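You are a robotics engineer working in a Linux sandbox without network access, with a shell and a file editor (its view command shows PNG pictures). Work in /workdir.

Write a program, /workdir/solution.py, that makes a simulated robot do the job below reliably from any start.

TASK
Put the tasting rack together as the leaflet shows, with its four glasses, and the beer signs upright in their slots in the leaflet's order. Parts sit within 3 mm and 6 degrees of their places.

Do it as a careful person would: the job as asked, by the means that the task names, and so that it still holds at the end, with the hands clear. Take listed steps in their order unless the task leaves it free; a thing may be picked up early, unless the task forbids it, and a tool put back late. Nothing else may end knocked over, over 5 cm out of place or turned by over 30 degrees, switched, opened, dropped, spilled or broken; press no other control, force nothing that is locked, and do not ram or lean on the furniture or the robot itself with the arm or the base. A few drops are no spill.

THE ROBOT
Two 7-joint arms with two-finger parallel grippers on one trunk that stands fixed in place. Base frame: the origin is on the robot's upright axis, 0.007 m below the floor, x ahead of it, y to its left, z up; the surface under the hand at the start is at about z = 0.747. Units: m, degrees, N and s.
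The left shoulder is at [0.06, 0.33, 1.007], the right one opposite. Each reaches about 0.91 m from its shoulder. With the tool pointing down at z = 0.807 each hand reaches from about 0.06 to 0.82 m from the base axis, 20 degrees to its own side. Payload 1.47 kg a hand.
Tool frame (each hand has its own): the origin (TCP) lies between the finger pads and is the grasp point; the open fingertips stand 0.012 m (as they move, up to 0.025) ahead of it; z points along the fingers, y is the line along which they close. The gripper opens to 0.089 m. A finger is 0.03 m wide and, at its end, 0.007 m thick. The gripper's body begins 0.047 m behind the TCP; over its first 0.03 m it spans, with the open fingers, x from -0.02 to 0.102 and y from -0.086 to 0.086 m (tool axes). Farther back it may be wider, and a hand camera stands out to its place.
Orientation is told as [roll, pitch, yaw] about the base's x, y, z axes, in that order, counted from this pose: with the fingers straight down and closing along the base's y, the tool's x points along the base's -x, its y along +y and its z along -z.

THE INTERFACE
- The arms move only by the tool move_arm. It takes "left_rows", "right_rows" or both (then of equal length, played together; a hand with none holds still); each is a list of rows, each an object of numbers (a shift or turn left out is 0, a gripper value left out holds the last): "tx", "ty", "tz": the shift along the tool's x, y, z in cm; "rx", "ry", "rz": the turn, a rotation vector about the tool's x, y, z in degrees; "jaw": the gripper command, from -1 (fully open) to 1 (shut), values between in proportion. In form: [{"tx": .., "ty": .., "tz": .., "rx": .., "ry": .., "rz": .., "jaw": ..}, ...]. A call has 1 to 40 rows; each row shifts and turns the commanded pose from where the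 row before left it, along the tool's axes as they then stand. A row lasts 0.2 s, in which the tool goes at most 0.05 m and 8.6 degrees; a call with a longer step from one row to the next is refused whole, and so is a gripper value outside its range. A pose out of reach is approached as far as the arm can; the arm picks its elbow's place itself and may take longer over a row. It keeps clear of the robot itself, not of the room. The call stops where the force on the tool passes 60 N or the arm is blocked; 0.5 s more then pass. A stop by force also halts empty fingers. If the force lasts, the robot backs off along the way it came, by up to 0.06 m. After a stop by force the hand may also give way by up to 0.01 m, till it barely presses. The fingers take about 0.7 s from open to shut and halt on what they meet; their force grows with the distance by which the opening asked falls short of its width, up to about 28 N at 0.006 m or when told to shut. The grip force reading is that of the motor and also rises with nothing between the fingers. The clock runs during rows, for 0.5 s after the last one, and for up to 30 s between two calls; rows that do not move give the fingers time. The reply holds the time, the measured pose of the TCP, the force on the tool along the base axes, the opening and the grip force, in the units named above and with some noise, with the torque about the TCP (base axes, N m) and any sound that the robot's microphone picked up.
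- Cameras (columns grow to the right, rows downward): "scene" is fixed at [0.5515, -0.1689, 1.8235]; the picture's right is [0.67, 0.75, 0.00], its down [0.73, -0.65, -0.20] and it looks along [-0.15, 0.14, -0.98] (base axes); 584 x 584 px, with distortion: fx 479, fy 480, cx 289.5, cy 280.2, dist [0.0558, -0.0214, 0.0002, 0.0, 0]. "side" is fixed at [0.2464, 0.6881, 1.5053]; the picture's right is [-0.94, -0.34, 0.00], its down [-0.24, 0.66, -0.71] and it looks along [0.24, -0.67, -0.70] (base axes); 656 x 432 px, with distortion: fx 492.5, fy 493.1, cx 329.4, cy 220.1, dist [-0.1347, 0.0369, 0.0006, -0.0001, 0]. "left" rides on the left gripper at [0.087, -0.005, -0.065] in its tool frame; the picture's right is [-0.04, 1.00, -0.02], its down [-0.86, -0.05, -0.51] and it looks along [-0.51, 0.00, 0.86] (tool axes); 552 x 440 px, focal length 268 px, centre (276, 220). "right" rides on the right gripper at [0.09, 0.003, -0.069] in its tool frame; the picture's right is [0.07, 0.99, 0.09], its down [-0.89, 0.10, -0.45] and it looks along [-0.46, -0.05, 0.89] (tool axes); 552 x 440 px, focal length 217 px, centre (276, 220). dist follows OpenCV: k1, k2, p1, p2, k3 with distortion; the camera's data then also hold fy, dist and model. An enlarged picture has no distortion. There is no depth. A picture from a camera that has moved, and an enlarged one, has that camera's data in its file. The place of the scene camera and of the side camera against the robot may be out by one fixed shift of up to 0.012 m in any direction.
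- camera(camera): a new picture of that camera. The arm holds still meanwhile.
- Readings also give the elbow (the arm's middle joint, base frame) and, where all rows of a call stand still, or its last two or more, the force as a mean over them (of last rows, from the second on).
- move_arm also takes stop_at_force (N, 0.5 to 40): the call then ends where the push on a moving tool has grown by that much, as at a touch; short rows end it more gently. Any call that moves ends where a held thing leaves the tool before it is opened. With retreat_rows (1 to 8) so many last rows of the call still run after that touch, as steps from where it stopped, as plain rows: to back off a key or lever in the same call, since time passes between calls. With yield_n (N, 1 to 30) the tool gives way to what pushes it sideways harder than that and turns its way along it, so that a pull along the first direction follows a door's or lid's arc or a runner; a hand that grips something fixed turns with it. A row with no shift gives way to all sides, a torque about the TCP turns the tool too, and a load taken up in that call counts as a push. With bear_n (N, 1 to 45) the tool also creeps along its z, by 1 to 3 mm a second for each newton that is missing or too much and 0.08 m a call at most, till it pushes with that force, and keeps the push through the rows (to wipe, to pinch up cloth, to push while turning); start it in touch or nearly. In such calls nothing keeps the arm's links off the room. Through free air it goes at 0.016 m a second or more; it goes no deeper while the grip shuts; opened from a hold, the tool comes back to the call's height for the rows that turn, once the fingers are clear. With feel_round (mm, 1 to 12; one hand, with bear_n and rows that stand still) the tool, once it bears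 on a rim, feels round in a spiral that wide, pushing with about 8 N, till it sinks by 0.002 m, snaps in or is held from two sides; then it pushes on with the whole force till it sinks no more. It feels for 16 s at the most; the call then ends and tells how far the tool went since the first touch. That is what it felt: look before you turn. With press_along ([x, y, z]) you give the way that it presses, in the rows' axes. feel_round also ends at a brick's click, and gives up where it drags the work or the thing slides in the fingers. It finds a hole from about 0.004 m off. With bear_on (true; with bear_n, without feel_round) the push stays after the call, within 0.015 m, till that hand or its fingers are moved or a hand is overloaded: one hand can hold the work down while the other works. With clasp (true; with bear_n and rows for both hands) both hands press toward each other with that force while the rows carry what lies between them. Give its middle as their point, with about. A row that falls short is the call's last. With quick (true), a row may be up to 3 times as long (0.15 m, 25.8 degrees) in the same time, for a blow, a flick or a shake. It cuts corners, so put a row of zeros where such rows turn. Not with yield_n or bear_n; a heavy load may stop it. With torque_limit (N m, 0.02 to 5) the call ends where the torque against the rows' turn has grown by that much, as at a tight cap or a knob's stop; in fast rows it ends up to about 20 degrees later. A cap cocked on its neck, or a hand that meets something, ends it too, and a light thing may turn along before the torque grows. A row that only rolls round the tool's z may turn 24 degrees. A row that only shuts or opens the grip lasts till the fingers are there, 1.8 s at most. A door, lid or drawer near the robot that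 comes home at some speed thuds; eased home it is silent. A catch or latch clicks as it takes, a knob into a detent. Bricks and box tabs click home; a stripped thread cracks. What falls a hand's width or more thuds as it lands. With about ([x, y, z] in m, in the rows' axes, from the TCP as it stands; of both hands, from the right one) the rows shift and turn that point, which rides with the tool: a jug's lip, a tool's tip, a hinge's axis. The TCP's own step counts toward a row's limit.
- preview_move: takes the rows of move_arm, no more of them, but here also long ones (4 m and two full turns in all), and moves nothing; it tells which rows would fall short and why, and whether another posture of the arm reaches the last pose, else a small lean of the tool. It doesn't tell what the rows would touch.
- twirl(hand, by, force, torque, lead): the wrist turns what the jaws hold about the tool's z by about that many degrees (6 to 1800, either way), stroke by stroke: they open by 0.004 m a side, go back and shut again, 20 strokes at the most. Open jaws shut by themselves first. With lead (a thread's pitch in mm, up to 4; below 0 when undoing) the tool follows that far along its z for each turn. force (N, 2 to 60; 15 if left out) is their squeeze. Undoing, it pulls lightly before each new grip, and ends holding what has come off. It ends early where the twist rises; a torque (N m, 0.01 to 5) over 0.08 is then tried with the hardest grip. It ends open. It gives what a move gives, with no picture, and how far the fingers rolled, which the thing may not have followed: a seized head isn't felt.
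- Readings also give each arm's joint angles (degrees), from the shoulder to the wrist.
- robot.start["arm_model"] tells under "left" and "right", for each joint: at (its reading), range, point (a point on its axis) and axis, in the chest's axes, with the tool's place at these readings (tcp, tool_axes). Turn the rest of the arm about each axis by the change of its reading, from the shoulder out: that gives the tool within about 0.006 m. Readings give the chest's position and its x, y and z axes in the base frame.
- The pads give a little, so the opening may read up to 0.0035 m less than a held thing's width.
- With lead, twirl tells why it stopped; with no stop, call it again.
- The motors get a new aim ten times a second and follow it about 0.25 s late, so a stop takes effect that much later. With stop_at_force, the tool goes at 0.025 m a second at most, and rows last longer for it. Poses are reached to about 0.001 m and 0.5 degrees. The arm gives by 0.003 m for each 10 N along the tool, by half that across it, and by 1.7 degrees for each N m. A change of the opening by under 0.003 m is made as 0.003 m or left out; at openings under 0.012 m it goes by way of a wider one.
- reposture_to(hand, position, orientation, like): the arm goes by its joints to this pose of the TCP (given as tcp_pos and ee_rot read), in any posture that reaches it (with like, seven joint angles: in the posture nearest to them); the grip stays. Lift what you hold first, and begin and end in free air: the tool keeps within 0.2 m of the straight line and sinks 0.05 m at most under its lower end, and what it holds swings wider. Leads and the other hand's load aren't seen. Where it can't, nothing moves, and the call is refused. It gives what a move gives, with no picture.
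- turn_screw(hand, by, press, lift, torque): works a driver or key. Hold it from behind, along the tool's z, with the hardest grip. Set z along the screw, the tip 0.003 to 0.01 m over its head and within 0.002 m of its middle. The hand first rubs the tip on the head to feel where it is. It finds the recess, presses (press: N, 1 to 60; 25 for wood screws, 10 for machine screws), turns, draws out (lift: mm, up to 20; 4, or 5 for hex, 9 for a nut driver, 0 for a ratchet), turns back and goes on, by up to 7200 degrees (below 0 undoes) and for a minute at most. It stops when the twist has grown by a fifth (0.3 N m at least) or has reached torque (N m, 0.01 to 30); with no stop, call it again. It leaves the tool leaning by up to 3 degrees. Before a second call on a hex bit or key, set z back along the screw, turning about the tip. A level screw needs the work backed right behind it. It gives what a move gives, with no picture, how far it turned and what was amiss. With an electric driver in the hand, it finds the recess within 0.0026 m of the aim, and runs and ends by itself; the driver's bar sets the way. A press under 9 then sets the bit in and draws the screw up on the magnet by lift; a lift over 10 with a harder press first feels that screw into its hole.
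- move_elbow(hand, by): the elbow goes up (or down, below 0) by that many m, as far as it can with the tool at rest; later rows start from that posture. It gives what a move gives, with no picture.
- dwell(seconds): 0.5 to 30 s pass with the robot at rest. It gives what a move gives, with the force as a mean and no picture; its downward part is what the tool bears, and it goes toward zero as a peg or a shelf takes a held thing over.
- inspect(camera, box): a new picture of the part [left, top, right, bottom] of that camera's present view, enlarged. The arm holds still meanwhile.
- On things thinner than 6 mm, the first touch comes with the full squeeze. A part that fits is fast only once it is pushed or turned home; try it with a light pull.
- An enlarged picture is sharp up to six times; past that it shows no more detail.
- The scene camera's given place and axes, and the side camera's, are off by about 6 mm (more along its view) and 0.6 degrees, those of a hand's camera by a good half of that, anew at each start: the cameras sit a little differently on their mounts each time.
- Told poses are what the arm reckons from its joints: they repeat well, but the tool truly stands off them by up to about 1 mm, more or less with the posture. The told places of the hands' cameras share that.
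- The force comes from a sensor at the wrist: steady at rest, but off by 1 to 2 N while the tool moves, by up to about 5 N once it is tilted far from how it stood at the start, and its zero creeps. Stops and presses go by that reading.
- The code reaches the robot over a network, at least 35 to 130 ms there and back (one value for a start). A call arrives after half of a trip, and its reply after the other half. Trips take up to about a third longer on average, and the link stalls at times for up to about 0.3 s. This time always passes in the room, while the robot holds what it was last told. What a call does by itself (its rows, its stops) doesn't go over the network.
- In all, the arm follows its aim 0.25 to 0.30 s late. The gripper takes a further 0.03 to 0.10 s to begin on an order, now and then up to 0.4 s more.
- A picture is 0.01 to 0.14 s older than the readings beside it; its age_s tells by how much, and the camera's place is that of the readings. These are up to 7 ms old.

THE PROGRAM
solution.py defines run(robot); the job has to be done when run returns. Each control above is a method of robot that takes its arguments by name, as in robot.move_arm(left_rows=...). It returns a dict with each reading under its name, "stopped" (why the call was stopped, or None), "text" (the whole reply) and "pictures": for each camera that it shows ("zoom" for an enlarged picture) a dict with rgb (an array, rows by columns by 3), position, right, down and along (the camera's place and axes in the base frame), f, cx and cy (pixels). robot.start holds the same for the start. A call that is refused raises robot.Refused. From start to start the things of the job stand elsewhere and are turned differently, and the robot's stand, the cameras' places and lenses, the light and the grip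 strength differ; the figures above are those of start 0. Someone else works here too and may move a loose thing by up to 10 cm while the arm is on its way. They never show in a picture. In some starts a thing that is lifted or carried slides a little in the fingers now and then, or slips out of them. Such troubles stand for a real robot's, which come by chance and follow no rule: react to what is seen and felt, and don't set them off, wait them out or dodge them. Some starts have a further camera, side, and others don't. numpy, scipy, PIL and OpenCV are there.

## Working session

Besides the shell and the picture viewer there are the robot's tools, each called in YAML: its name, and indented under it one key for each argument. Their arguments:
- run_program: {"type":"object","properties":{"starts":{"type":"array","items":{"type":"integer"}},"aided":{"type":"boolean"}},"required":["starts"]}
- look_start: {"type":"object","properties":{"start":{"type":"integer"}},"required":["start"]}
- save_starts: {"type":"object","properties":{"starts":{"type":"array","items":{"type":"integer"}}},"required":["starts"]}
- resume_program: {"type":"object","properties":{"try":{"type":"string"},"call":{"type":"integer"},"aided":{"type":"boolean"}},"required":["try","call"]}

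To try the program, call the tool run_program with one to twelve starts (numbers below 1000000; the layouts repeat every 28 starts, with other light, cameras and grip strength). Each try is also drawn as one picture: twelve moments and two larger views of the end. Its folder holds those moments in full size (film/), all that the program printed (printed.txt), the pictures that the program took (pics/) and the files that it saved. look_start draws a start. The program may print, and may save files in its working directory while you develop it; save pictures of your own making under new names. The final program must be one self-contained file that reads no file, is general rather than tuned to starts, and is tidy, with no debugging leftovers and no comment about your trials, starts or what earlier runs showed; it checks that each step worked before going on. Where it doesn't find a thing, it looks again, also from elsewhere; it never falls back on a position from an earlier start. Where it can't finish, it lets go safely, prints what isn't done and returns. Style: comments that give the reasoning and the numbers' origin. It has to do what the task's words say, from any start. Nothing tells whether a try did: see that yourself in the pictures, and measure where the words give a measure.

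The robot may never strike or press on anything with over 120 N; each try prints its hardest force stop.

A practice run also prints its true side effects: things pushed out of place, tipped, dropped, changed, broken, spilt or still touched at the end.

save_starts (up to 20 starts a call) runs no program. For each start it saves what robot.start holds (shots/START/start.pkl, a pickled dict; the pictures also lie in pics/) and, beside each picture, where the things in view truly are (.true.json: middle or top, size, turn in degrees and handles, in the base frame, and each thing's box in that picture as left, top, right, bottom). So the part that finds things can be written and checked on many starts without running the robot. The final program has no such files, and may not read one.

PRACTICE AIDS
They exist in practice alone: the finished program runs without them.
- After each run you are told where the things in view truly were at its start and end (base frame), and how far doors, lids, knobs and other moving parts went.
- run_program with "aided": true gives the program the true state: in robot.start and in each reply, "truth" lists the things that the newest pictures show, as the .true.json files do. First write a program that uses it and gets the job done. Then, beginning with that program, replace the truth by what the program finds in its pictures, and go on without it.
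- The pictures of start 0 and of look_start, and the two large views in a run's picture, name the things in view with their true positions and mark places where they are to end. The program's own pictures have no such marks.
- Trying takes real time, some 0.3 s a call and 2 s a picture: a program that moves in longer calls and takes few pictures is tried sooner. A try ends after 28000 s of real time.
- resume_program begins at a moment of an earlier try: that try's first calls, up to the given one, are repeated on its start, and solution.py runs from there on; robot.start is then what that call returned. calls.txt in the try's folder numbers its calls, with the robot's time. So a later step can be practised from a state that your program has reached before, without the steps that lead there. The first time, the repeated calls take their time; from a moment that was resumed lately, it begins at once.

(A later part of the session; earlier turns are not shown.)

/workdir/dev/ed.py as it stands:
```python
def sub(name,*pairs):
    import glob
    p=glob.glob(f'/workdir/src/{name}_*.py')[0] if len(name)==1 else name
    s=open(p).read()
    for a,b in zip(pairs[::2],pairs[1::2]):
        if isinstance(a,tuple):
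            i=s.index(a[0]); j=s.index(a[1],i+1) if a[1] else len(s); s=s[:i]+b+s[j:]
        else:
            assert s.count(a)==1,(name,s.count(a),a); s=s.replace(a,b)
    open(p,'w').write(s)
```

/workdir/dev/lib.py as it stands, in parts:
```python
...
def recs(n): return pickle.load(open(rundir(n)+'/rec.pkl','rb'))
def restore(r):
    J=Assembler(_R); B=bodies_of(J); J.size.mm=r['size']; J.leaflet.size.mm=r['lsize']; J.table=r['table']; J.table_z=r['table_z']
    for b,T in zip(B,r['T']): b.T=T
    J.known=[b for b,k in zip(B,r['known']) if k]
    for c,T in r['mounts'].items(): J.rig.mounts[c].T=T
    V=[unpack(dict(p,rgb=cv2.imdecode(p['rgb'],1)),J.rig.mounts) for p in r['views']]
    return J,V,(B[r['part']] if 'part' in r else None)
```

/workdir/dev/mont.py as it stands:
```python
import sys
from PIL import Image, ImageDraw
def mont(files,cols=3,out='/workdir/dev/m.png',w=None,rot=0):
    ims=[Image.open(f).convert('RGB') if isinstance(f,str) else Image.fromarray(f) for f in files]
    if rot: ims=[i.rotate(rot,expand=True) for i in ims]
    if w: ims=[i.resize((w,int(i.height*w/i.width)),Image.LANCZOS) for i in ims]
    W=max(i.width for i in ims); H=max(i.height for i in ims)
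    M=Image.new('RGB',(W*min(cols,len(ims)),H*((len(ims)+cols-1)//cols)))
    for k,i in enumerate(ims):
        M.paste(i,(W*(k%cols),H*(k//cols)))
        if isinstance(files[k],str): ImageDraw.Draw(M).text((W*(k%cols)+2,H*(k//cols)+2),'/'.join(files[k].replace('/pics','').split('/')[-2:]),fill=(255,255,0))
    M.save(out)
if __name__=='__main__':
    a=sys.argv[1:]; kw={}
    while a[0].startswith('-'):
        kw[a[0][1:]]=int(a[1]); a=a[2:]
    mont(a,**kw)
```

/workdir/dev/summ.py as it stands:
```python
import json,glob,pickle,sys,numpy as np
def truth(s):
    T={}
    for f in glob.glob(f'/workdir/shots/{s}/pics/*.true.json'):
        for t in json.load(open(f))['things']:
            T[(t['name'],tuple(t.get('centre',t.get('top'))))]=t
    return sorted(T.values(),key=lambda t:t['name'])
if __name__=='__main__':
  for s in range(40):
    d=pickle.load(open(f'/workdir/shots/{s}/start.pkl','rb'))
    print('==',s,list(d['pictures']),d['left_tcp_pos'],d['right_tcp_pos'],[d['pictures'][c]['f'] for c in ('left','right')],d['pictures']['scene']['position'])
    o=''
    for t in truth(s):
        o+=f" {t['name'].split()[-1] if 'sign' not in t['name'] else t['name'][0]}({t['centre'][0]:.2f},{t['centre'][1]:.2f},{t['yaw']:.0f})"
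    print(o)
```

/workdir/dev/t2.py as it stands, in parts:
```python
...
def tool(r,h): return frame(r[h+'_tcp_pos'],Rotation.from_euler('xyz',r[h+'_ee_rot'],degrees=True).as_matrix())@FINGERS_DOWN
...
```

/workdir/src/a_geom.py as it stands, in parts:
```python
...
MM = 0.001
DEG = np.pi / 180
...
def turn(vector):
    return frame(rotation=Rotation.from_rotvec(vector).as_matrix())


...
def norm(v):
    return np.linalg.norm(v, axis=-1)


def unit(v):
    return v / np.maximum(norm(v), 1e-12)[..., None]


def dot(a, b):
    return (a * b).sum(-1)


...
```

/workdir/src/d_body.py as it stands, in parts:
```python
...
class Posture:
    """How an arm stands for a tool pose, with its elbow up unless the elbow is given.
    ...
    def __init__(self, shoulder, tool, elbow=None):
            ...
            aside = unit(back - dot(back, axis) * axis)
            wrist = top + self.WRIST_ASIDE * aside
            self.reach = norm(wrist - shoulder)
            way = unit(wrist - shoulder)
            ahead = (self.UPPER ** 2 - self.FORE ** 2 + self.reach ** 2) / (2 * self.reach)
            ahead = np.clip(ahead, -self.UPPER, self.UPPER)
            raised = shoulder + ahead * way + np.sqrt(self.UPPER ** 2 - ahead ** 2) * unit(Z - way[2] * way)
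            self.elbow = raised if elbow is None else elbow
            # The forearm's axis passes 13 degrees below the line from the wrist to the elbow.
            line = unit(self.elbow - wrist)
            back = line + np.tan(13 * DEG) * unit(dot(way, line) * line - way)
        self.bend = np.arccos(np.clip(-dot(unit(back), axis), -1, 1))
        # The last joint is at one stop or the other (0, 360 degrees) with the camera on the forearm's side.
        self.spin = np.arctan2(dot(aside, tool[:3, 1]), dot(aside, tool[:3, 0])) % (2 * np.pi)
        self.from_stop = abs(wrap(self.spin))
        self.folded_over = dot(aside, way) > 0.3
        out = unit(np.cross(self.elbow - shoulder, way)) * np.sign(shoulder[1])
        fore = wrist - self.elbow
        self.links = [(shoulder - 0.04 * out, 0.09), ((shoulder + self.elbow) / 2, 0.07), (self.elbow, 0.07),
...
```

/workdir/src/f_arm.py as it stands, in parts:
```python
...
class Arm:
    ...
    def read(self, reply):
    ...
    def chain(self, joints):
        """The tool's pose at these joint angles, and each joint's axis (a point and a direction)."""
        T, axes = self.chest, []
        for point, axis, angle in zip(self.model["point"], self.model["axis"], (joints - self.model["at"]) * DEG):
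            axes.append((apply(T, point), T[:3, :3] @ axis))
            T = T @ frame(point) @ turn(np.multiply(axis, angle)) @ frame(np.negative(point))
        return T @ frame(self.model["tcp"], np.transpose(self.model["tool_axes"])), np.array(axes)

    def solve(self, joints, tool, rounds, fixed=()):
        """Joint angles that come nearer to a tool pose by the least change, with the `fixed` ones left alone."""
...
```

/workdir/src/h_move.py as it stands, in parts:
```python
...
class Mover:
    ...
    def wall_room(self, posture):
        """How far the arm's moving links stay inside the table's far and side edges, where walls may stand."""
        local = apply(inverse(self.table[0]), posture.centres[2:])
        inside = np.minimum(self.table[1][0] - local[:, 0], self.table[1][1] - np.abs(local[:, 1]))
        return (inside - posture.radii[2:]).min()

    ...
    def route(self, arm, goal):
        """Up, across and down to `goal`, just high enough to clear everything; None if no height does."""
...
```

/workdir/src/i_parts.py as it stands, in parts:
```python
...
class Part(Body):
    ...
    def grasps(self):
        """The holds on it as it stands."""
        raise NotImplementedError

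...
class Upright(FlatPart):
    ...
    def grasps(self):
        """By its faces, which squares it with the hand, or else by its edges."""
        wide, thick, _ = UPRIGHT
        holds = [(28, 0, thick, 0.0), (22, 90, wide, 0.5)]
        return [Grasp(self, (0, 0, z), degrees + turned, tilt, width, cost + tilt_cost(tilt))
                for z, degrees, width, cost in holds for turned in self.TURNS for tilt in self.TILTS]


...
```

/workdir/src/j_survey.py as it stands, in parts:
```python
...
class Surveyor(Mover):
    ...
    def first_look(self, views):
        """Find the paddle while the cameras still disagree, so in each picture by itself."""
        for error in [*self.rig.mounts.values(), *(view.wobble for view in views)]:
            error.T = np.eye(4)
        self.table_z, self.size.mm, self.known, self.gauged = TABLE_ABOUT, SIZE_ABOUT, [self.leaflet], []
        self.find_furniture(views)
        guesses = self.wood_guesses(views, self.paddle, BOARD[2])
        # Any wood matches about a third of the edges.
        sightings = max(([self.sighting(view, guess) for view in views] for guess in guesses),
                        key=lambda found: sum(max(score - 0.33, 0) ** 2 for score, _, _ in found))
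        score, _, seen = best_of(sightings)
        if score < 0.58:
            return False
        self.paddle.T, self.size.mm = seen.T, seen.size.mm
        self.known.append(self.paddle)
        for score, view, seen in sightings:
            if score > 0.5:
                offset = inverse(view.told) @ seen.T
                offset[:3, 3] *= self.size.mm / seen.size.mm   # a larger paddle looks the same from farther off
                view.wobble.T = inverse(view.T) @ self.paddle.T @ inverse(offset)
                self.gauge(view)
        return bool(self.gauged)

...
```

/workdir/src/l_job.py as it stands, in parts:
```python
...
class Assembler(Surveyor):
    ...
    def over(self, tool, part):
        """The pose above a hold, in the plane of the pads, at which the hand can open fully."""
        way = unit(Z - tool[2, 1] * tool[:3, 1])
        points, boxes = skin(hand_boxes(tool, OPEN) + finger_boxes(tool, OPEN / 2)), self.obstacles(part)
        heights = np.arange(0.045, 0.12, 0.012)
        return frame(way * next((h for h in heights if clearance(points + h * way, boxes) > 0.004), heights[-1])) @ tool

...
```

```bash
cd /workdir && sed -i 's/            if score > 0.5:$/            if score > 0.62:/; s/        if score < 0.58:$/        if score < 0.62:/' src/j_survey.py && grep -B16 Traceback runs/021_start33/log.txt | cut -c1-250; echo; awk '$1>=86 && $1<=112' runs/021_start39/log.txt | grep -v guess | cut -c1-200
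```

```text
  98   172   measure#23 rail [ 0.1 -0.1  0.2 -0.1  0.   0. ] [('r', '0.94/166'), ('l', '0.90/232')] [ 0.1 -0.5 -0.5]
  98   172 SITS rail [ 0.  -0.7 -0.  -0.   0.   0. ] True
  99   174     repost r [ 39.657  19.388  -0.    108.637  -0.003  51.979 113.858] [ 39.9  19.4  -0.1 108.7  -0.1  51.9 113.9] [0.476 0.015 0.87 ]
 100   177     r 10 [ 0.649 -0.12   1.033] e [0.5 0.1 1. ] w88.8 F [-0.2 -0.2 -0.5] M [0.03, -0.03, 0.0] spin 70 elb -9 edge 236 j3 -8 gap 276   
 102   177 PLAN sign 2.12 right w5 (0, 0, 0) [ 0.  0. 43.] from [ 0.704 -0.266  0.752] to [0.393 0.11  0.752] paddle 
 103   180     l 11 [0.393 0.31  0.924] e [ 0.5 -0.   0.4] w88.8 F [-0.4 -0.1  0.1] M [0.03, -0.04, -0.03] spin 273 elb 4 edge 149 j3 -2 gap 372   
 104   187     r 28 [ 0.704 -0.267  0.839] e [-0.6 -0.1  0.7] w88.8 F [ 0.1 -0.4 -0.4] M [0.07, 0.01, 0.01] spin 268 elb 37 edge 160 j3 19 gap 402   
 105   187   block#24 [-0.2  0.5  0.1] [('r', '0.99/129')] [array([0., 0., 0.])]
 105   187   measure#25 sign [-0.1 -0.3 -0.   0.1  0.   0. ] [('r', '0.87/40')] [ 0.1 -0.8 -0.7]
 106   188     r 4 [ 0.704 -0.265  0.84 ] e [ 0.7  0.3 -0.3] w20.9 F [ 0.1 -0.2 -0.1] M [0.03, 0.02, 0.01] spin 268 elb 37 edge 160 j3 19 gap 402   
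 107   191     r 12 [ 0.704 -0.265  0.795] e [ 0.7 -0.1 -0.4] w20.9 F [-0.2 -0.1 -0.2] M [0.01, -0.04, 0.0] spin 268 elb 39 edge 158 j3 18 gap 402 {'stop_at_force': 6}  
 108   193     r 3 [ 0.704 -0.265  0.795] e [ 0.4 -0.  -0.3] w4.8 F [-0.4 -0.3  0. ] M [0.05, -0.06, 0.0] spin 268 elb 39 edge 158 j3 18 gap 402   
 109   194     r 4 [ 0.704 -0.265  0.813] e [-0.  -0.2 -0.2] w0.0 F [ 0.  -0.4 -0.5] M [0.06, 0.0, 0.0] spin 268 elb 39 edge 158 j3 18 gap 402 {'stop_at_force': 20} stopped in row 4 (right hand): the held thing left the tool; the comma 
 110   196     r 3 [ 0.704 -0.265  0.813] e [ 0.   0.  -0.1] w9.9 F [ 0.1 -0.3 -0.3] M [0.05, 0.01, 0.0] spin 268 elb 39 edge 158 j3 18 gap 402   
 111   197     r 6 [ 0.704 -0.265  0.868] e [ 0.2 -0.1  0.1] w9.9 F [ 0.1 -0.4 -0.6] M [0.06, 0.03, 0.0] spin 268 elb 36 edge 161 j3 19 gap 402   
 112   199     r 3 [ 0.704 -0.265  0.869] e [ 0.3  0.2 -0.4] w88.8 F [-0.1 -0.2 -0.5] M [0.04, 0.0, 0.0] spin 268 elb 36 edge 161 j3 19 gap 402   
 112   199 Traceback (most recent call last):

  86   154 FOUND upright [ 0.596 -0.242  0.781] [0.6 0.8 0. ] [ 0.3 -0.7 -0.9]
  86   154 PLAN upright 13.74 right w62 (90, 45, 90) [15. 18. 19.] from [ 0.596 -0.242  0.781] to [0.418 0.079 0.772] None RELAY
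  87   179     l 11 [0.47  0.253 0.934] e [0.3 0.7 0.2] w88.7 F [ 0.1 -0.3 -0.3] M [0.04, 0.01, -0.01] spin 265 elb 1 edge 299 j3 -2 gap 401   
  88   183     r 16 [ 0.595 -0.26   0.849] e [ 0.1 -0.3  0.2] w88.4 F [0.2 0.4 0.1] M [-0.06, 0.02, 0.01] spin 166 elb 4 edge 98 j3 2 gap 381   
  89   183   measure#19 upright [-0.3  0.3  0.1  0.1 -0.3  0. ] [('r', '0.95/73')] [-0.2 -0.8 -0.9]
  90   185     r 4 [ 0.594 -0.261  0.849] e [-0.4 -0.5  0.3] w71.6 F [ 0.1  0.1 -0.2] M [0.0, 0.02, 0.0] spin 166 elb 3 edge 98 j3 2 gap 381   
  91   188     r 12 [ 0.594 -0.261  0.805] e [-0.4 -0.2 -0. ] w71.6 F [0.1 0.  0.3] M [0.01, 0.0, 0.01] spin 167 elb 4 edge 101 j3 2 gap 391 {'stop_at_force': 6}  
  92   190     r 3 [ 0.594 -0.261  0.805] e [-0.  -0.1 -0.5] w61.5 F [0.  0.5 2.5] M [0.05, 0.04, -0.01] spin 167 elb 4 edge 100 j3 2 gap 391   
  93   191     r 4 [ 0.593 -0.261  0.825] e [-0.5  0.6 -0. ] w61.5 F [ 0.5  0.3 -0.3] M [-0.04, 0.07, 0.01] spin 167 elb 3 edge 99 j3 2 gap 387 {'stop_at_force': 20}  
  94   196     r 19 [0.4   0.06  0.811] e [ 0.2 -0.2  0.4] w61.5 F [ 0.2 -0.2  1.2] M [0.0, 0.18, 0.03] spin 79 elb 18 edge 211 j3 21 gap 115   
  95   198     r 11 [0.399 0.06  0.786] e [ 4.4 -0.1 -4.9] w61.5 F [ 0.1 -0.3  1.3] M [0.01, 0.06, 0.02] spin 76 elb 20 edge 225 j3 20 gap 121 {'stop_at_force': 3} stopped in row 11 (right hand): the 
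  96   200     r 3 [0.399 0.061 0.786] e [-0.1 -0.2 -0.1] w71.6 F [ 0.  -0.2  0.8] M [0.0, 0.09, 0.02] spin 76 elb 20 edge 225 j3 20 gap 121   
  97   202     r 6 [0.399 0.06  0.841] e [-0.3  0.4  0.1] w71.6 F [ 0.1 -0.2  0.7] M [0.01, 0.09, 0.02] spin 83 elb 14 edge 196 j3 22 gap 99   
  98   203     r 3 [0.399 0.06  0.841] e [-0.1  0.1  0.1] w88.7 F [ 0.2 -0.2  0.8] M [0.0, 0.1, 0.02] spin 83 elb 14 edge 197 j3 22 gap 99   
 100   203   measure#20 upright [ 0.2  1.3 -0.4 -0.2 -0.1  0. ] [('r', '0.57/60'), ('l', '0.99/92')] [-0.3 -1.5 -0.6]
 100   203 SITS upright [-0.5  1.2 -0.5 -0.4  0.   0. ] False
 100   203 PLAN upright 4.16 right w11 (180, -36, 0) [15. -0. 46.] from [0.417 0.08  0.771] to [ 0.54  -0.084  0.761] paddle 
 101   206     l 9 [0.641 0.089 0.934] e [-0.4  0.5  0.8] w88.7 F [-0.1  0.1 -0.4] M [-0.01, -0.01, -0.02] spin 263 elb 5 edge 326 j3 4 gap 116   
 102   208     repost r [ 59.202  13.52    0.    130.801 -79.435  38.165 126.084] [ 58.2  13.5   1.1 130.8 -79.6  38.4 126.2] [0.399 0.06  0.841]
 103   213     r 23 [0.416 0.037 0.89 ] e [ 49.8  -0.9 -32.3] w88.7 F [0.4 0.2 0. ] M [0.05, -0.07, -0.01] spin 262 elb 169 edge -17 j3 78 gap 89  stopped in row 19 (right hand): the arm was blocked (
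 103   213 MISHAP the right arm stopped: stopped in row 19 (right hand): the arm was blocked (forearm on something outside); the commanded pose is now the measured one
 104   216     l 9 [0.61  0.112 0.935] e [-0.2  0.1 -0.4] w88.7 F [0.  0.2 0. ] M [-0.03, 0.0, -0.01] spin 217 elb 15 edge 323 j3 11 gap 86   
 107   216 FOUND upright [0.417 0.081 0.771] [ 1. -0.  0.] [ 0.  -0.5 -0.6]
 107   216 PLAN upright 4.59 right w11 (180, -36, 0) [15. -0. 46.] from [0.417 0.081 0.771] to [ 0.54  -0.084  0.761] paddle 
 108   219     l 9 [0.64  0.09  0.935] e [ 0.1 -0.4 -0.4] w88.7 F [-0.2  0.  -0.2] M [0.0, -0.03, -0.01] spin 262 elb 5 edge 327 j3 3 gap 89   
 109   220     r 1 [0.415 0.038 0.881] e [ 0.7 -1.1  0.6] w88.7 F [0.5 0.2 0.2] M [0.03, -0.06, 0.0] spin 266 elb 176 edge -18 j3 75 gap 91   
 110   222     r 1 [0.415 0.052 0.875] e [20.9 -3.   2.7] w88.7 F [0.3 0.2 0.2] M [0.03, -0.08, -0.01] spin 269 elb 172 edge -4 j3 72 gap 86  stopped in row 1 (right hand): the arm was blocked (forear
 110   222 MISHAP the right arm stopped: stopped in row 1 (right hand): the arm was blocked (forearm on something outside); the commanded pose is now the measured one
 111   225     l 9 [0.61  0.112 0.935] e [-0.8  0.9 -0.3] w88.7 F [-0.2  0.1  0.1] M [-0.02, -0.03, -0.01] spin 217 elb 15 edge 323 j3 10 gap 86   
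```

View /workdir/runs/021_start39/film.png

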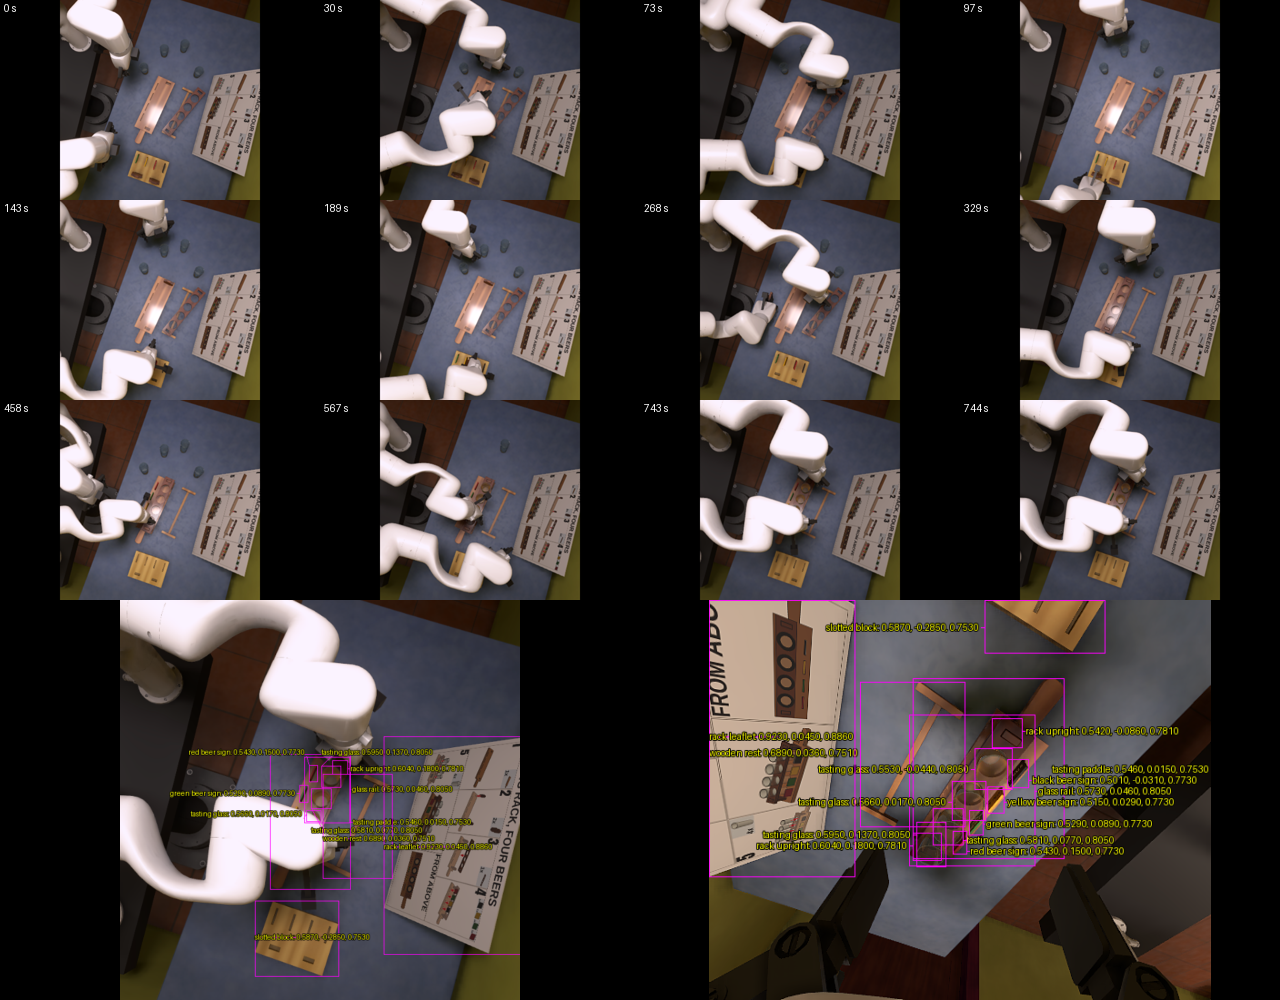

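```bash
cd /workdir && sed -n '101,105p' runs/021_start39/calls.txt | cut -c1-200; cat > /tmp/t.py <<'E'
exec(open('/workdir/dev/lib.py').read())
R=recs('21_39'); print([(t['name'],t['tilt']) for t in R[-1]['truth'] if t['tilt']>3])
J,V,p=restore(R[20]); a=J.rig.arms['right']
a.joints=np.array([58.2,13.5,1.1,130.8,-79.6,38.4,126.2]); a.tool=a.command=a.chain(a.joints)[0]; print(a.tool[:3,3], a.model['range'])
for T in (p.T,p.T@turn(Z*np.pi)):
  g=[g for g in p.grasps() if g.kind==(180,-36,0)][0]
  goal=J.over(T@g.T,p); path=J.route(a,goal); print(len(path),goal[:3,3])
  q=a.joints
  for k,pose in enumerate(path):
    q=a.solve(q,pose,2); P=Posture(a.shoulder,pose,a.chain(q)[1][3,0]); P0=Posture(a.shoulder,pose)
    if k%2==0: print(k+1,pose[:3,3],np.round(q),'room %.0f ideal %.0f bend %.0f'%(J.wall_room(P)/MM,J.wall_room(P0)/MM,P0.bend/DEG))
  break
E
python3 /tmp/t.py; grep -h -o 'edge -\?[0-9]* j3 -\?[0-9]*' runs/021_*/log.txt runs/017_*/log.txt | awk '{j=$4<0?-$4:$4; n[int(j/10)]++; if($2<10)m[int(j/10)]++} END{for(k=0;k<10;k++)print k*10,n[k],m[k]}'
```

```text
101 206.4 s move_arm
102 207.7 s reposture_to
103 212.8 s move_arm
104 215.5 s move_arm
105 215.8 s inspect
[('rack upright', 180), ('rack upright', 180)]
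[0.3988 0.061  0.841 ] [[-175.0, 175.0], [-116.0, 118.0], [-175.0, 175.0], [-3.0, 181.0], [-175.0, 175.0], [-95.0, 178.0], [-175.0, 175.0]]
23 [0.4179 0.0336 0.8311]
1 [0.3988 0.061  0.8494] [ 58.  12.   1. 131. -78.  39. 125.] room 200 ideal 202 bend 48
3 [0.3988 0.061  0.8827] [ 58.   8.   2. 131. -73.  40. 118.] room 180 ideal 182 bend 51
5 [0.3993 0.0603 0.8911] [ 57.   6.   2. 132. -72.  38. 114.] room 171 ideal 173 bend 50
7 [0.4018 0.0568 0.8911] [ 53.   4.  -1. 135. -70.  26.  99.] room 152 ideal 153 bend 40
9 [0.4047 0.0525 0.8911] [ 49.   3.  -3. 138. -64.  11.  78.] room 139 ideal 140 bend 30
11 [0.4076 0.0483 0.8911] [ 42.   4.  -1. 143. -46.  -4.  46.] room 137 ideal 133 bend 23
13 [0.4106 0.0441 0.8911] [  0.  12.  33. 140. -66. -12.  44.] room 122 ideal 128 bend 24
15 [0.4135 0.0399 0.8911] [ -17.   23.   45.  132. -101.  -18.   58.] room 90 ideal 123 bend 31
17 [0.4164 0.0357 0.8911] [ -14.   29.   37.  121. -114.  -31.   57.] room 89 ideal 121 bend 42
19 [0.4179 0.0336 0.8911] [ -16.   34.   39.  119. -115.  -35.   49.] room 79 ideal 121 bend 48
21 [0.4179 0.0336 0.8611] [ -17.   40.   40.  120. -113.  -31.   43.] room 72 ideal 135 bend 46
23 [0.4179 0.0336 0.8311] [ -19.   46.   41.  121. -112.  -27.   36.] room 62 ideal 150 bend 45
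0 1513 15
10 1182 6
20 542 1
30 142 1
40 27 
50 10 
60 2 
70 8 7
80 4 4
90 1 
```

```bash
cd /workdir && grep -E 'j3 -?([5-9][0-9]|1[0-9][0-9]) ' runs/021_*/log.txt runs/017_*/log.txt runs/020_*/log.txt runs/018_*/log.txt | sed -E 's/ +/ /g; s/e \[.*spin/spin/; s/.log.txt//; s/runs.//' | cut -c1-130; cat dev/t8.py
```

```text
021_start33: 14 28 r 20 [0.416 0.017 1.002] spin 60 elb 37 edge 244 j3 70 gap 48 
021_start39: 103 213 r 23 [0.416 0.037 0.89 ] spin 262 elb 169 edge -17 j3 78 gap 89 stopped in row 19 (right hand): the arm was b
021_start39: 109 220 r 1 [0.415 0.038 0.881] spin 266 elb 176 edge -18 j3 75 gap 91 
021_start39: 110 222 r 1 [0.415 0.052 0.875] spin 269 elb 172 edge -4 j3 72 gap 86 stopped in row 1 (right hand): the arm was bloc
021_start39: 115 228 r 1 [0.414 0.051 0.877] spin 265 elb 171 edge -5 j3 73 gap 77 
021_start39: 116 229 r 1 [0.415 0.048 0.879] spin 258 elb 169 edge -5 j3 75 gap 77 
021_start39: 117 230 r 1 [0.415 0.044 0.881] spin 248 elb 164 edge -5 j3 77 gap 78 
021_start39: 118 231 r 1 [0.414 0.041 0.884] spin 236 elb 157 edge -3 j3 79 gap 73 
021_start39: 119 232 r 1 [0.415 0.036 0.887] spin 226 elb 150 edge -0 j3 81 gap 64 
021_start39: 120 232 r 1 [0.415 0.033 0.89 ] spin 216 elb 144 edge 1 j3 83 gap 55 
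021_start39: 121 233 r 1 [0.415 0.029 0.892] spin 206 elb 136 edge 6 j3 84 gap 50 
021_start39: 122 234 r 1 [0.415 0.025 0.895] spin 197 elb 129 edge 9 j3 86 gap 44 
021_start39: 123 239 r 19 [ 0.415 -0.038 0.945] spin 51 elb 6 edge 108 j3 111 gap 71 
021_start39: 132 262 r 28 [0.417 0.044 0.833] spin 273 elb -33 edge 186 j3 149 gap 102 
021_start39: 135 264 r 4 [0.418 0.044 0.835] spin 273 elb -33 edge 184 j3 149 gap 101 
021_start39: 136 267 r 12 [0.418 0.044 0.79 ] spin 280 elb -45 edge 221 j3 149 gap 113 {'stop_at_force': 6} 
021_start39: 137 268 r 3 [0.417 0.043 0.789] spin 280 elb -44 edge 220 j3 149 gap 114 
021_start39: 138 270 r 4 [0.418 0.044 0.809] spin 277 elb -42 edge 207 j3 147 gap 109 {'stop_at_force': 20} 
021_start39: 139 276 r 27 [ 0.523 -0.081 0.828] spin 267 elb -37 edge 199 j3 143 gap 107 
021_start39: 142 278 r 4 [ 0.521 -0.08 0.817] spin 265 elb -42 edge 209 j3 142 gap 114 
021_start39: 143 281 r 12 [ 0.521 -0.08 0.796] spin 261 elb -50 edge 227 j3 142 gap 127 {'stop_at_force': 5} 
021_start39: 144 283 r 3 [ 0.521 -0.08 0.795] spin 261 elb -51 edge 228 j3 142 gap 127 
021_start39: 145 285 r 6 [ 0.521 -0.081 0.85 ] spin 270 elb -29 edge 180 j3 142 gap 97 
021_start39: 146 286 r 3 [ 0.521 -0.081 0.85 ] spin 270 elb -29 edge 180 j3 142 gap 97 
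021_start39: 149 296 r 36 [ 0.622 -0.143 0.934] spin 87 elb -73 edge 209 j3 135 gap 103 
021_start39: 176 340 r 24 [ 0.616 -0.257 0.848] spin 255 elb -62 edge 165 j3 147 gap 386 
021_start39: 179 342 r 6 [ 0.628 -0.259 0.847] spin 256 elb -69 edge 176 j3 146 gap 393 
021_start39: 180 345 r 12 [ 0.622 -0.258 0.803] spin 256 elb -83 edge 187 j3 143 gap 376 {'stop_at_force': 6} 
021_start39: 181 347 r 3 [ 0.622 -0.258 0.803] spin 256 elb -83 edge 187 j3 143 gap 376 
021_start39: 182 348 r 4 [ 0.622 -0.258 0.821] spin 256 elb -82 edge 186 j3 142 gap 378 {'stop_at_force': 20} 
021_start39: 183 354 r 22 [0.542 0.152 0.832] spin 212 elb -40 edge 323 j3 148 gap 53 
021_start39: 186 356 r 4 [0.543 0.152 0.821] spin 211 elb -39 edge 326 j3 148 gap 58 
021_start39: 187 358 r 10 [0.544 0.152 0.804] spin 211 elb -40 edge 330 j3 148 gap 66 {'stop_at_force': 5} 
021_start39: 188 360 r 3 [0.543 0.152 0.803] spin 211 elb -40 edge 330 j3 148 gap 67 
021_start39: 189 362 r 6 [0.543 0.152 0.858] spin 211 elb -38 edge 321 j3 146 gap 48 
021_start39: 190 364 r 3 [0.544 0.152 0.858] spin 211 elb -38 edge 321 j3 146 gap 48 
021_start39: 193 369 r 18 [ 0.518 -0.244 0.848] spin 252 elb -49 edge 138 j3 130 gap 373 
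021_start39: 196 371 r 4 [ 0.519 -0.245 0.848] spin 252 elb -50 edge 139 j3 130 gap 373 
021_start39: 197 374 r 12 [ 0.519 -0.244 0.804] spin 252 elb -71 edge 169 j3 134 gap 355 {'stop_at_force': 6} 
021_start39: 198 375 r 3 [ 0.519 -0.244 0.804] spin 252 elb -70 edge 168 j3 134 gap 356 
021_start39: 199 377 r 4 [ 0.519 -0.244 0.822] spin 252 elb -60 edge 155 j3 134 gap 364 {'stop_at_force': 20} 
021_start39: 200 382 r 20 [0.527 0.091 0.833] spin 214 elb -54 edge 297 j3 146 gap 95 
021_start39: 203 384 r 4 [0.529 0.092 0.821] spin 214 elb -54 edge 301 j3 146 gap 99 
021_start39: 204 386 r 10 [0.529 0.092 0.803] spin 214 elb -56 edge 307 j3 147 gap 105 {'stop_at_force': 5} 
021_start39: 205 388 r 3 [0.529 0.092 0.802] spin 214 elb -56 edge 307 j3 147 gap 106 
021_start39: 206 390 r 6 [0.529 0.092 0.857] spin 214 elb -52 edge 291 j3 146 gap 91 
021_start39: 207 392 r 3 [0.529 0.092 0.858] spin 214 elb -52 edge 291 j3 146 gap 91 
021_start39: 211 399 r 17 [ 0.568 -0.251 0.849] spin 254 elb -72 edge 169 j3 135 gap 358 
021_start39: 214 402 r 6 [ 0.556 -0.249 0.848] spin 251 elb -62 edge 154 j3 131 gap 371 
021_start39: 215 405 r 12 [ 0.561 -0.251 0.804] spin 251 elb -75 edge 176 j3 138 gap 354 {'stop_at_force': 6} 
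021_start39: 216 406 r 3 [ 0.561 -0.251 0.804] spin 251 elb -75 edge 176 j3 138 gap 354 
021_start39: 217 407 r 4 [ 0.562 -0.25 0.822] spin 252 elb -71 edge 168 j3 135 gap 362 {'stop_at_force': 20} 
021_start39: 218 412 r 17 [0.514 0.031 0.831] spin 218 elb -61 edge 267 j3 144 gap 130 
021_start39: 221 414 r 4 [0.514 0.031 0.822] spin 218 elb -61 edge 271 j3 144 gap 135 
021_start39: 222 416 r 10 [0.514 0.031 0.804] spin 218 elb -63 edge 278 j3 145 gap 143 {'stop_at_force': 5} 
021_start39: 223 418 r 3 [0.514 0.031 0.803] spin 218 elb -63 edge 279 j3 144 gap 143 
021_start39: 224 420 r 6 [0.514 0.031 0.858] spin 218 elb -61 edge 262 j3 141 gap 123 
021_start39: 225 422 r 3 [0.514 0.031 0.858] spin 218 elb -62 edge 263 j3 141 gap 123 
021_start39: 228 426 r 11 [ 0.665 -0.263 0.848] spin 256 elb -79 edge 185 j3 142 gap 337 
021_start39: 231 428 r 4 [ 0.665 -0.263 0.849] spin 257 elb -80 edge 184 j3 142 gap 337 
021_start39: 232 431 r 12 [ 0.664 -0.264 0.804] spin 257 elb -85 edge 188 j3 143 gap 332 {'stop_at_force': 6} 
021_start39: 233 432 r 3 [ 0.664 -0.264 0.804] spin 256 elb -85 edge 188 j3 143 gap 332 
021_start39: 234 434 r 4 [ 0.664 -0.263 0.822] spin 256 elb -84 edge 188 j3 142 gap 332 {'stop_at_force': 20} 
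021_start39: 235 438 r 17 [ 0.5 -0.029 0.832] spin 222 elb -59 edge 231 j3 142 gap 173 
021_start39: 240 450 r 4 [ 0.5 -0.029 0.822] spin 222 elb -60 edge 235 j3 142 gap 37 
021_start39: 241 453 r 10 [ 0.5 -0.029 0.803] spin 222 elb -63 edge 244 j3 143 gap 35 {'stop_at_force': 5} 
021_start39: 242 455 r 3 [ 0.5 -0.029 0.803] spin 222 elb -64 edge 245 j3 143 gap 34 
021_start39: 243 456 r 6 [ 0.5 -0.028 0.857] spin 222 elb -55 edge 219 j3 140 gap 46 
021_start39: 244 458 r 3 [ 0.5 -0.029 0.858] spin 222 elb -55 edge 219 j3 140 gap 47 
021_start39: 247 465 r 23 [ 0.645 -0.053 0.934] spin 80 elb -93 edge 285 j3 119 gap 26 
021_start39: 266 500 r 5 [ 0.632 -0.113 0.935] spin 84 elb -117 edge 276 j3 114 gap 118 
021_start39: 283 531 r 5 [ 0.665 -0.153 0.935] spin 104 elb -107 edge 260 j3 118 gap 110 
021_start39: 290 550 l 19 [0.562 0.016 0.913] spin 264 elb -78 edge 400 j3 -52 gap 45 
021_start39: 293 552 l 4 [0.562 0.017 0.903] spin 264 elb -79 edge 400 j3 -51 gap 48 
021_start39: 296 562 l 6 [0.561 0.017 0.9 ] spin 264 elb -80 edge 400 j3 -51 gap 48 
021_start39: 297 564 l 3 [0.561 0.016 0.9 ] spin 264 elb -79 edge 400 j3 -51 gap 48 
021_start39: 300 567 r 5 [ 0.693 -0.181 0.934] spin 122 elb -92 edge 217 j3 122 gap 85 
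021_start39: 355 700 r 11 [ 0.534 -0.04 1.075] spin 44 elb -116 edge 263 j3 98 gap 285 
021_start39: 358 704 r 11 [ 0.694 -0.185 0.934] spin 122 elb -93 edge 215 j3 121 gap 345 
021_start39: 377 743 r 8 [ 0.583 -0.055 1.045] spin 77 elb -102 edge 264 j3 108 gap 73 
017_start24: 14 29 r 20 [0.471 0.035 0.995] spin 62 elb 44 edge 396 j3 54 gap 36 
017_start6: 51 116 r 22 [0.522 0.126 0.941] spin 60 elb -78 edge 353 j3 117 gap 86 
017_start6: 62 135 r 13 [ 0.596 -0.289 0.867] spin 152 elb -124 edge 122 j3 118 gap 322 
017_start6: 65 136 r 4 [ 0.595 -0.289 0.867] spin 152 elb -124 edge 123 j3 118 gap 323 
017_start6: 66 140 r 12 [ 0.595 -0.289 0.822] spin 152 elb -132 edge 125 j3 122 gap 313 {'stop_at_force': 6} 
017_start6: 67 141 r 3 [ 0.595 -0.289 0.822] spin 152 elb -132 edge 125 j3 122 gap 312 
017_start6: 68 143 r 5 [ 0.595 -0.289 0.844] spin 152 elb -129 edge 124 j3 119 gap 317 {'stop_at_force': 20} 
017_start6: 69 147 r 18 [0.475 0.01 0.853] spin 141 elb -90 edge 337 j3 123 gap 154 
017_start6: 72 149 r 4 [0.475 0.01 0.845] spin 142 elb -91 edge 339 j3 124 gap 156 
017_start6: 73 152 r 12 [0.475 0.01 0.823] spin 142 elb -93 edge 348 j3 126 gap 156 {'stop_at_force': 5} 
017_start6: 74 153 r 3 [0.475 0.01 0.822] spin 142 elb -93 edge 348 j3 126 gap 156 
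017_start6: 75 155 r 6 [0.475 0.01 0.877] spin 142 elb -86 edge 328 j3 121 gap 150 
017_start6: 76 157 r 3 [0.475 0.01 0.876] spin 142 elb -86 edge 328 j3 121 gap 150 
017_start6: 79 161 r 12 [ 0.573 -0.008 0.94 ] spin 88 elb -108 edge 315 j3 115 gap 206 
017_start8: 95 170 r 12 [ 0.344 -0.386 0.798] spin 133 elb 56 edge 151 j3 -51 gap 403 {'stop_at_force': 6} 
017_start8: 96 172 r 3 [ 0.344 -0.386 0.798] spin 132 elb 56 edge 151 j3 -51 gap 403 
017_start8: 109 197 r 34 [ 0.392 -0.364 0.843] spin 296 elb 95 edge 172 j3 -55 gap 404 
017_start8: 112 199 r 4 [ 0.392 -0.364 0.843] spin 296 elb 96 edge 172 j3 -55 gap 404 
017_start8: 113 202 r 12 [ 0.392 -0.364 0.799] spin 296 elb 58 edge 185 j3 -63 gap 403 {'stop_at_force': 6} 
017_start8: 114 204 r 3 [ 0.392 -0.364 0.799] spin 296 elb 58 edge 185 j3 -63 gap 403 
017_start8: 115 205 r 4 [ 0.392 -0.364 0.817] spin 296 elb 76 edge 178 j3 -59 gap 403 {'stop_at_force': 20} 
020_start0: 337 666 r 14 [0.305 0.029 0.829] spin 66 elb 12 edge 306 j3 50 gap 121 
020_start0: 339 668 r 4 [0.305 0.027 0.831] spin 68 elb 11 edge 300 j3 50 gap 126 
020_start5: 15 31 r 20 [0.421 0.02 0.997] spin 60 elb 41 edge 250 j3 69 gap 47 
018_start2: 291 512 r 21 [ 0.565 -0.348 0.812] spin 72 elb -255 edge 209 j3 -83 gap 194 
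018_start2: 294 514 r 4 [ 0.565 -0.348 0.803] spin 70 elb -255 edge 209 j3 -82 gap 194 
018_start2: 295 517 r 10 [ 0.566 -0.348 0.785] spin 66 elb -259 edge 209 j3 -80 gap 192 {'stop_at_force': 5} 
018_start2: 296 518 r 3 [ 0.566 -0.348 0.785] spin 66 elb -259 edge 209 j3 -80 gap 191 
018_start2: 297 520 r 6 [ 0.566 -0.348 0.838] spin 77 elb -243 edge 209 j3 -86 gap 206 
018_start2: 298 522 r 3 [ 0.566 -0.348 0.838] spin 77 elb -242 edge 209 j3 -86 gap 207 
018_start2: 351 612 r 22 [ 0.552 -0.363 0.813] spin 71 elb -266 edge 194 j3 -85 gap 193 
018_start2: 354 614 r 4 [ 0.552 -0.363 0.803] spin 69 elb -265 edge 194 j3 -83 gap 193 
018_start2: 355 617 r 10 [ 0.552 -0.363 0.785] spin 65 elb -267 edge 194 j3 -80 gap 193 {'stop_at_force': 5} 
018_start2: 356 618 r 3 [ 0.552 -0.363 0.784] spin 64 elb -268 edge 194 j3 -80 gap 193 
018_start2: 357 620 r 6 [ 0.552 -0.364 0.838] spin 77 elb -257 edge 193 j3 -88 gap 200 
018_start2: 358 622 r 3 [ 0.552 -0.364 0.838] spin 77 elb -257 edge 193 j3 -88 gap 200 
018_start23: 60 122 l 14 [0.309 0.208 0.804] spin 322 elb 42 edge 401 j3 66 gap 160 
018_start23: 62 123 l 4 [0.309 0.209 0.8 ] spin 322 elb 47 edge 401 j3 65 gap 156 
018_start23: 63 127 l 18 [0.31 0.209 0.761] spin 327 elb 69 edge 412 j3 56 gap 159 {'stop_at_force': 3} stopped in row 16 (left ha
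018_start23: 64 128 l 1 [0.31 0.209 0.762] spin 327 elb 68 edge 411 j3 56 gap 159 
018_start23: 65 129 l 3 [0.31 0.209 0.762] spin 326 elb 68 edge 411 j3 56 gap 158 
018_start23: 66 131 l 6 [0.31 0.21 0.817] spin 320 elb 30 edge 402 j3 67 gap 157 
018_start23: 67 132 l 3 [0.31 0.209 0.817] spin 320 elb 32 edge 401 j3 68 gap 156 
018_start23: 85 169 l 23 [0.4 0.291 0.817] spin 46 elb 213 edge 106 j3 -103 gap 135 
018_start23: 88 171 l 4 [0.4 0.291 0.807] spin 44 elb 212 edge 103 j3 -105 gap 137 
018_start23: 89 174 l 12 [0.4 0.291 0.785] spin 42 elb 210 edge 100 j3 -110 gap 140 {'stop_at_force': 5} 
018_start23: 90 176 l 3 [0.4 0.291 0.784] spin 42 elb 210 edge 100 j3 -110 gap 141 
018_start23: 91 177 l 6 [0.4 0.291 0.839] spin 48 elb 216 edge 107 j3 -98 gap 125 
018_start23: 92 179 l 3 [0.4 0.291 0.839] spin 48 elb 216 edge 107 j3 -98 gap 125 
018_start23: 129 224 l 20 [ 0.604 -0.005 0.927] spin 212 elb 85 edge 205 j3 -118 gap 98 
018_start23: 136 240 l 7 [0.636 0.143 0.956] spin 228 elb 102 edge 179 j3 -116 gap 302 
018_start23: 150 270 l 12 [0.591 0.172 0.816] spin 291 elb 108 edge 253 j3 -130 gap 93 
018_start23: 153 272 l 4 [0.59 0.174 0.817] spin 291 elb 107 edge 253 j3 -130 gap 94 
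018_start23: 154 274 l 12 [0.591 0.173 0.772] spin 291 elb 114 edge 253 j3 -134 gap 103 {'stop_at_force': 6} 
018_start23: 155 276 l 3 [0.591 0.173 0.772] spin 291 elb 114 edge 253 j3 -134 gap 103 
018_start23: 156 277 l 4 [0.59 0.173 0.792] spin 291 elb 112 edge 253 j3 -132 gap 98 {'stop_at_force': 20} 
018_start23: 157 281 l 14 [0.402 0.132 0.847] spin 301 elb -50 edge 408 j3 -104 gap 92 
018_start23: 162 286 l 4 [0.402 0.133 0.836] spin 301 elb -37 edge 398 j3 -100 gap 156 
018_start23: 163 289 l 12 [0.402 0.132 0.815] spin 300 elb -33 edge 403 j3 -78 gap 156 {'stop_at_force': 5} stopped in row 12 (lef
018_start23: 164 291 l 3 [0.402 0.133 0.816] spin 300 elb -32 edge 401 j3 -79 gap 156 
018_start23: 165 293 l 6 [0.401 0.133 0.87 ] spin 300 elb -66 edge 414 j3 -112 gap 158 
018_start23: 166 294 l 3 [0.402 0.133 0.871] spin 300 elb -65 edge 414 j3 -112 gap 157 
# offline planner test with truth
exec(open('/workdir/dev/lib.py').read())
class R: Refused=Exception
def world(s):
    r=R(); r.start=pickle.load(open(f'/workdir/shots/{s}/start.pkl','rb')); TR=truth(s)
    J=Assembler(r); V=list(J.rig.first.values()); J.first_look(V); mm=J.size.mm; z=J.table_z
    def get(n): return [t for t in TR if n in t['name']]
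    U=np.array([t['centre'][:2] for t in get('upright')]); S={t['name'].split()[0]:np.array(t['centre'][:2]) for t in get('sign')}
    if len(U)<2 or len(S)<4 or len(get('tasting glass'))<4 or not get('rail'): return None
    sm=np.mean(list(S.values()),0); d=unit(U.mean(0)-sm)
    J.block.T=flat([*(sm+d*36*mm),z+18.4*mm],np.arctan2(d[1],d[0])); J.known+=[J.block,*J.carry_along(J.block)]
    J.signs=[min(J.signs,key=lambda p:norm(p.T[:2,3]-S[c])) for c in ('black','yellow','green','red')]
    t=get('rail')[0]; J.rail.T=flat([*t['centre'][:2],t['centre'][2]+6.1*mm],t['yaw']*DEG)
    for g,t in zip(J.glasses,get('tasting glass')): g.T=shift(*t['centre'][:2],z)
    J.known+=[J.rail,*J.glasses]
    return J
def fake(J,out):
    def install(part,seat,lost=False):
        for k in range(4):
            try: leg=Planner(J,part,collections.Counter()).first_leg(seat)
            except Mishap: out.append(part.name[0].upper()+'!!!'); part.T=seat.T; part.seat=seat; return True
            part.T=leg.seat.T; part.seat=leg.seat if leg.seat.holder else None
            out.append('%s%s%s:%.1f%s'%(part.name[0],leg.arm.side[0].upper(),'%d/%d'%(leg.grasp.width/MM,leg.grasp.kind[1]) if leg.grasp.cost>0.45 else '',leg.cost,'' if part.sits_in(seat) else '>'+(leg.seat.holder.name if leg.seat.holder else 'table%d'%(lean_of(part.T)/DEG))))
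            if part.sits_in(seat): return True
    J.install=install; J.map_rest=J.look_round=J.rig.picture=lambda *a: None
if __name__=='__main__':
  for s in range(int(sys.argv[1]),int(sys.argv[2])):
    J=world(s); t0=time.time()
    if J is None: print(s,'incomplete truth'); continue
    out=[]; fake(J,out); J.assemble(); print(s,' '.join(out),'%.0fs'%(time.time()-t0),flush=True)
```

```bash
cd /workdir && cat > /tmp/t.py <<'E'
exec(open('/workdir/dev/lib.py').read())
R=recs('21_39')
J,V,p=restore(R[20]); a=J.rig.arms['right']
for j5 in (0,-40,40,-80,80):
  o=''
  for j4 in (80,140):
    for j6 in (10,20,30,50,80):
        q=np.array([30,10,0,j4,j5,j6,0.]); T,ax=a.chain(q); P=Posture(a.shoulder,T)
        o+=' %d:%.0f(%.0f)'%(j6,P.bend/DEG,norm(P.elbow-ax[3,0])/MM)
    o+=' |'
  print(j5,o)
print(np.round(a.chain(np.zeros(7))[1][:,0]-a.shoulder,3), np.round(a.chain(np.zeros(7))[1][:,1],2))
E
python3 /tmp/t.py; awk '$1>=44 && $1<=52' runs/017_start6/log.txt | grep -v guess | cut -c1-200
```

```text
0  10:36(0) 20:46(0) 30:56(0) 50:76(0) 80:106(0) | 10:36(0) 20:46(0) 30:56(0) 50:76(0) 80:106(0) |
-40  10:32(6) 20:42(5) 30:51(4) 50:71(4) 80:100(3) | 10:33(9) 20:42(7) 30:52(6) 50:71(5) 80:100(5) |
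40  10:32(6) 20:42(5) 30:51(4) 50:71(4) 80:99(3) | 10:33(9) 20:42(7) 30:52(6) 50:71(5) 80:100(5) |
-80  10:24(8) 20:31(5) 30:40(4) 50:57(2) 80:85(1) | 10:24(12) 20:32(8) 30:40(6) 50:58(4) 80:85(2) |
80  10:23(8) 20:31(5) 30:40(4) 50:57(2) 80:85(1) | 10:24(12) 20:32(8) 30:40(6) 50:58(4) 80:85(2) |
[[ 0.     0.     0.   ]
 [ 0.    -0.     0.   ]
 [-0.     0.     0.293]
 [ 0.053  0.     0.293]
 [-0.025  0.     0.636]
 [-0.025  0.     0.636]
 [-0.101 -0.     0.733]] [[ 0.  0.  1.]
 [-0.  1.  0.]
 [ 0. -0.  1.]
 [-0.  1. -0.]
 [-0.  0.  1.]
 [-0.  1. -0.]
 [-0.  0.  1.]]
  44    94     l 3 [ 0.494 -0.244  0.822] e [-0.   0.1 -0.8] w12.9 F [ 0.6 -0.2  1.8] M [-0.03, 0.06, 0.01] spin 210 elb 10 edge 198 j3 9 gap 37   
  45    96     l 5 [ 0.494 -0.244  0.841] e [-0.8  0.2  0.3] w12.9 F [-0.1  0.  -0.3] M [-0.01, 0.0, 0.0] spin 210 elb 10 edge 198 j3 9 gap 40 {'stop_at_force': 20}  
  46    97     repost r [ -2.441   2.169   0.    104.058   0.107  73.575  89.706] [ 14.4   2.3 -17.2 104.    0.8  73.6  89.2] [ 0.55  -0.351  1.03 ]
  47   102     r 23 [ 0.3   -0.47   1.029] e [ 0.2 -0.3  0.6] w88.8 F [ 0.2  0.2 -0.4] M [-0.02, 0.02, 0.0] spin 270 elb 179 edge -34 j3 -35 gap 106   
  48   108     l 26 [0.464 0.319 0.855] e [-0.5 -0.7 -1.4] w12.9 F [-0.4 -0.4  0.1] M [0.04, -0.04, 0.03] spin 183 elb 9 edge 258 j3 -12 gap 404   
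  49   110     repost r [ -4.252 -42.858 -18.711 140.617 -12.818  81.138 -75.862] [ -3.9 -42.7 -18.9 140.4 -12.9  81.4 -75.7] [ 0.3   -0.469  1.029]
  50   111     repost r [-30.104 -40.062   0.    140.996  -0.103  79.269 -89.808] [-30.3 -40.3   0.1 141.2  -0.1  79.1 -90. ] [ 0.3   -0.47   1.029]
  51   116     r 22 [0.522 0.126 0.941] e [-0.6  0.1 -1.5] w88.8 F [ 0.1  0.  -0.3] M [-0.02, 0.01, 0.0] spin 60 elb -78 edge 353 j3 117 gap 86   
```

```bash
cd /workdir && cat > /tmp/e.py <<'E'
exec(open('/workdir/dev/ed.py').read())
sub('d','''            # The forearm's axis passes 13 degrees below the line from the wrist to the elbow.''','''            # The forearm's axis runs 13 degrees above the line from the wrist to the elbow.''',
'unit(dot(way, line) * line - way)','unit(way - dot(way, line) * line)')
E
python3 /tmp/e.py; python3 /tmp/t.py | head -5
```

```text
0  10:10(0) 20:20(0) 30:30(0) 50:50(0) 80:80(0) | 10:10(0) 20:20(0) 30:30(0) 50:50(0) 80:80(0) |
-40  10:11(6) 20:20(2) 30:30(1) 50:50(0) 80:80(0) | 10:10(6) 20:20(2) 30:30(1) 50:50(0) 80:80(0) |
40  10:11(7) 20:20(2) 30:30(1) 50:50(1) 80:80(0) | 10:10(6) 20:20(2) 30:30(1) 50:50(0) 80:80(0) |
-80  10:14(7) 20:20(4) 30:30(2) 50:50(1) 80:80(1) | 10:12(7) 20:20(3) 30:30(2) 50:50(1) 80:80(1) |
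80  10:14(7) 20:20(4) 30:30(2) 50:50(1) 80:80(1) | 10:12(7) 20:20(3) 30:30(2) 50:50(1) 80:80(1) |
```

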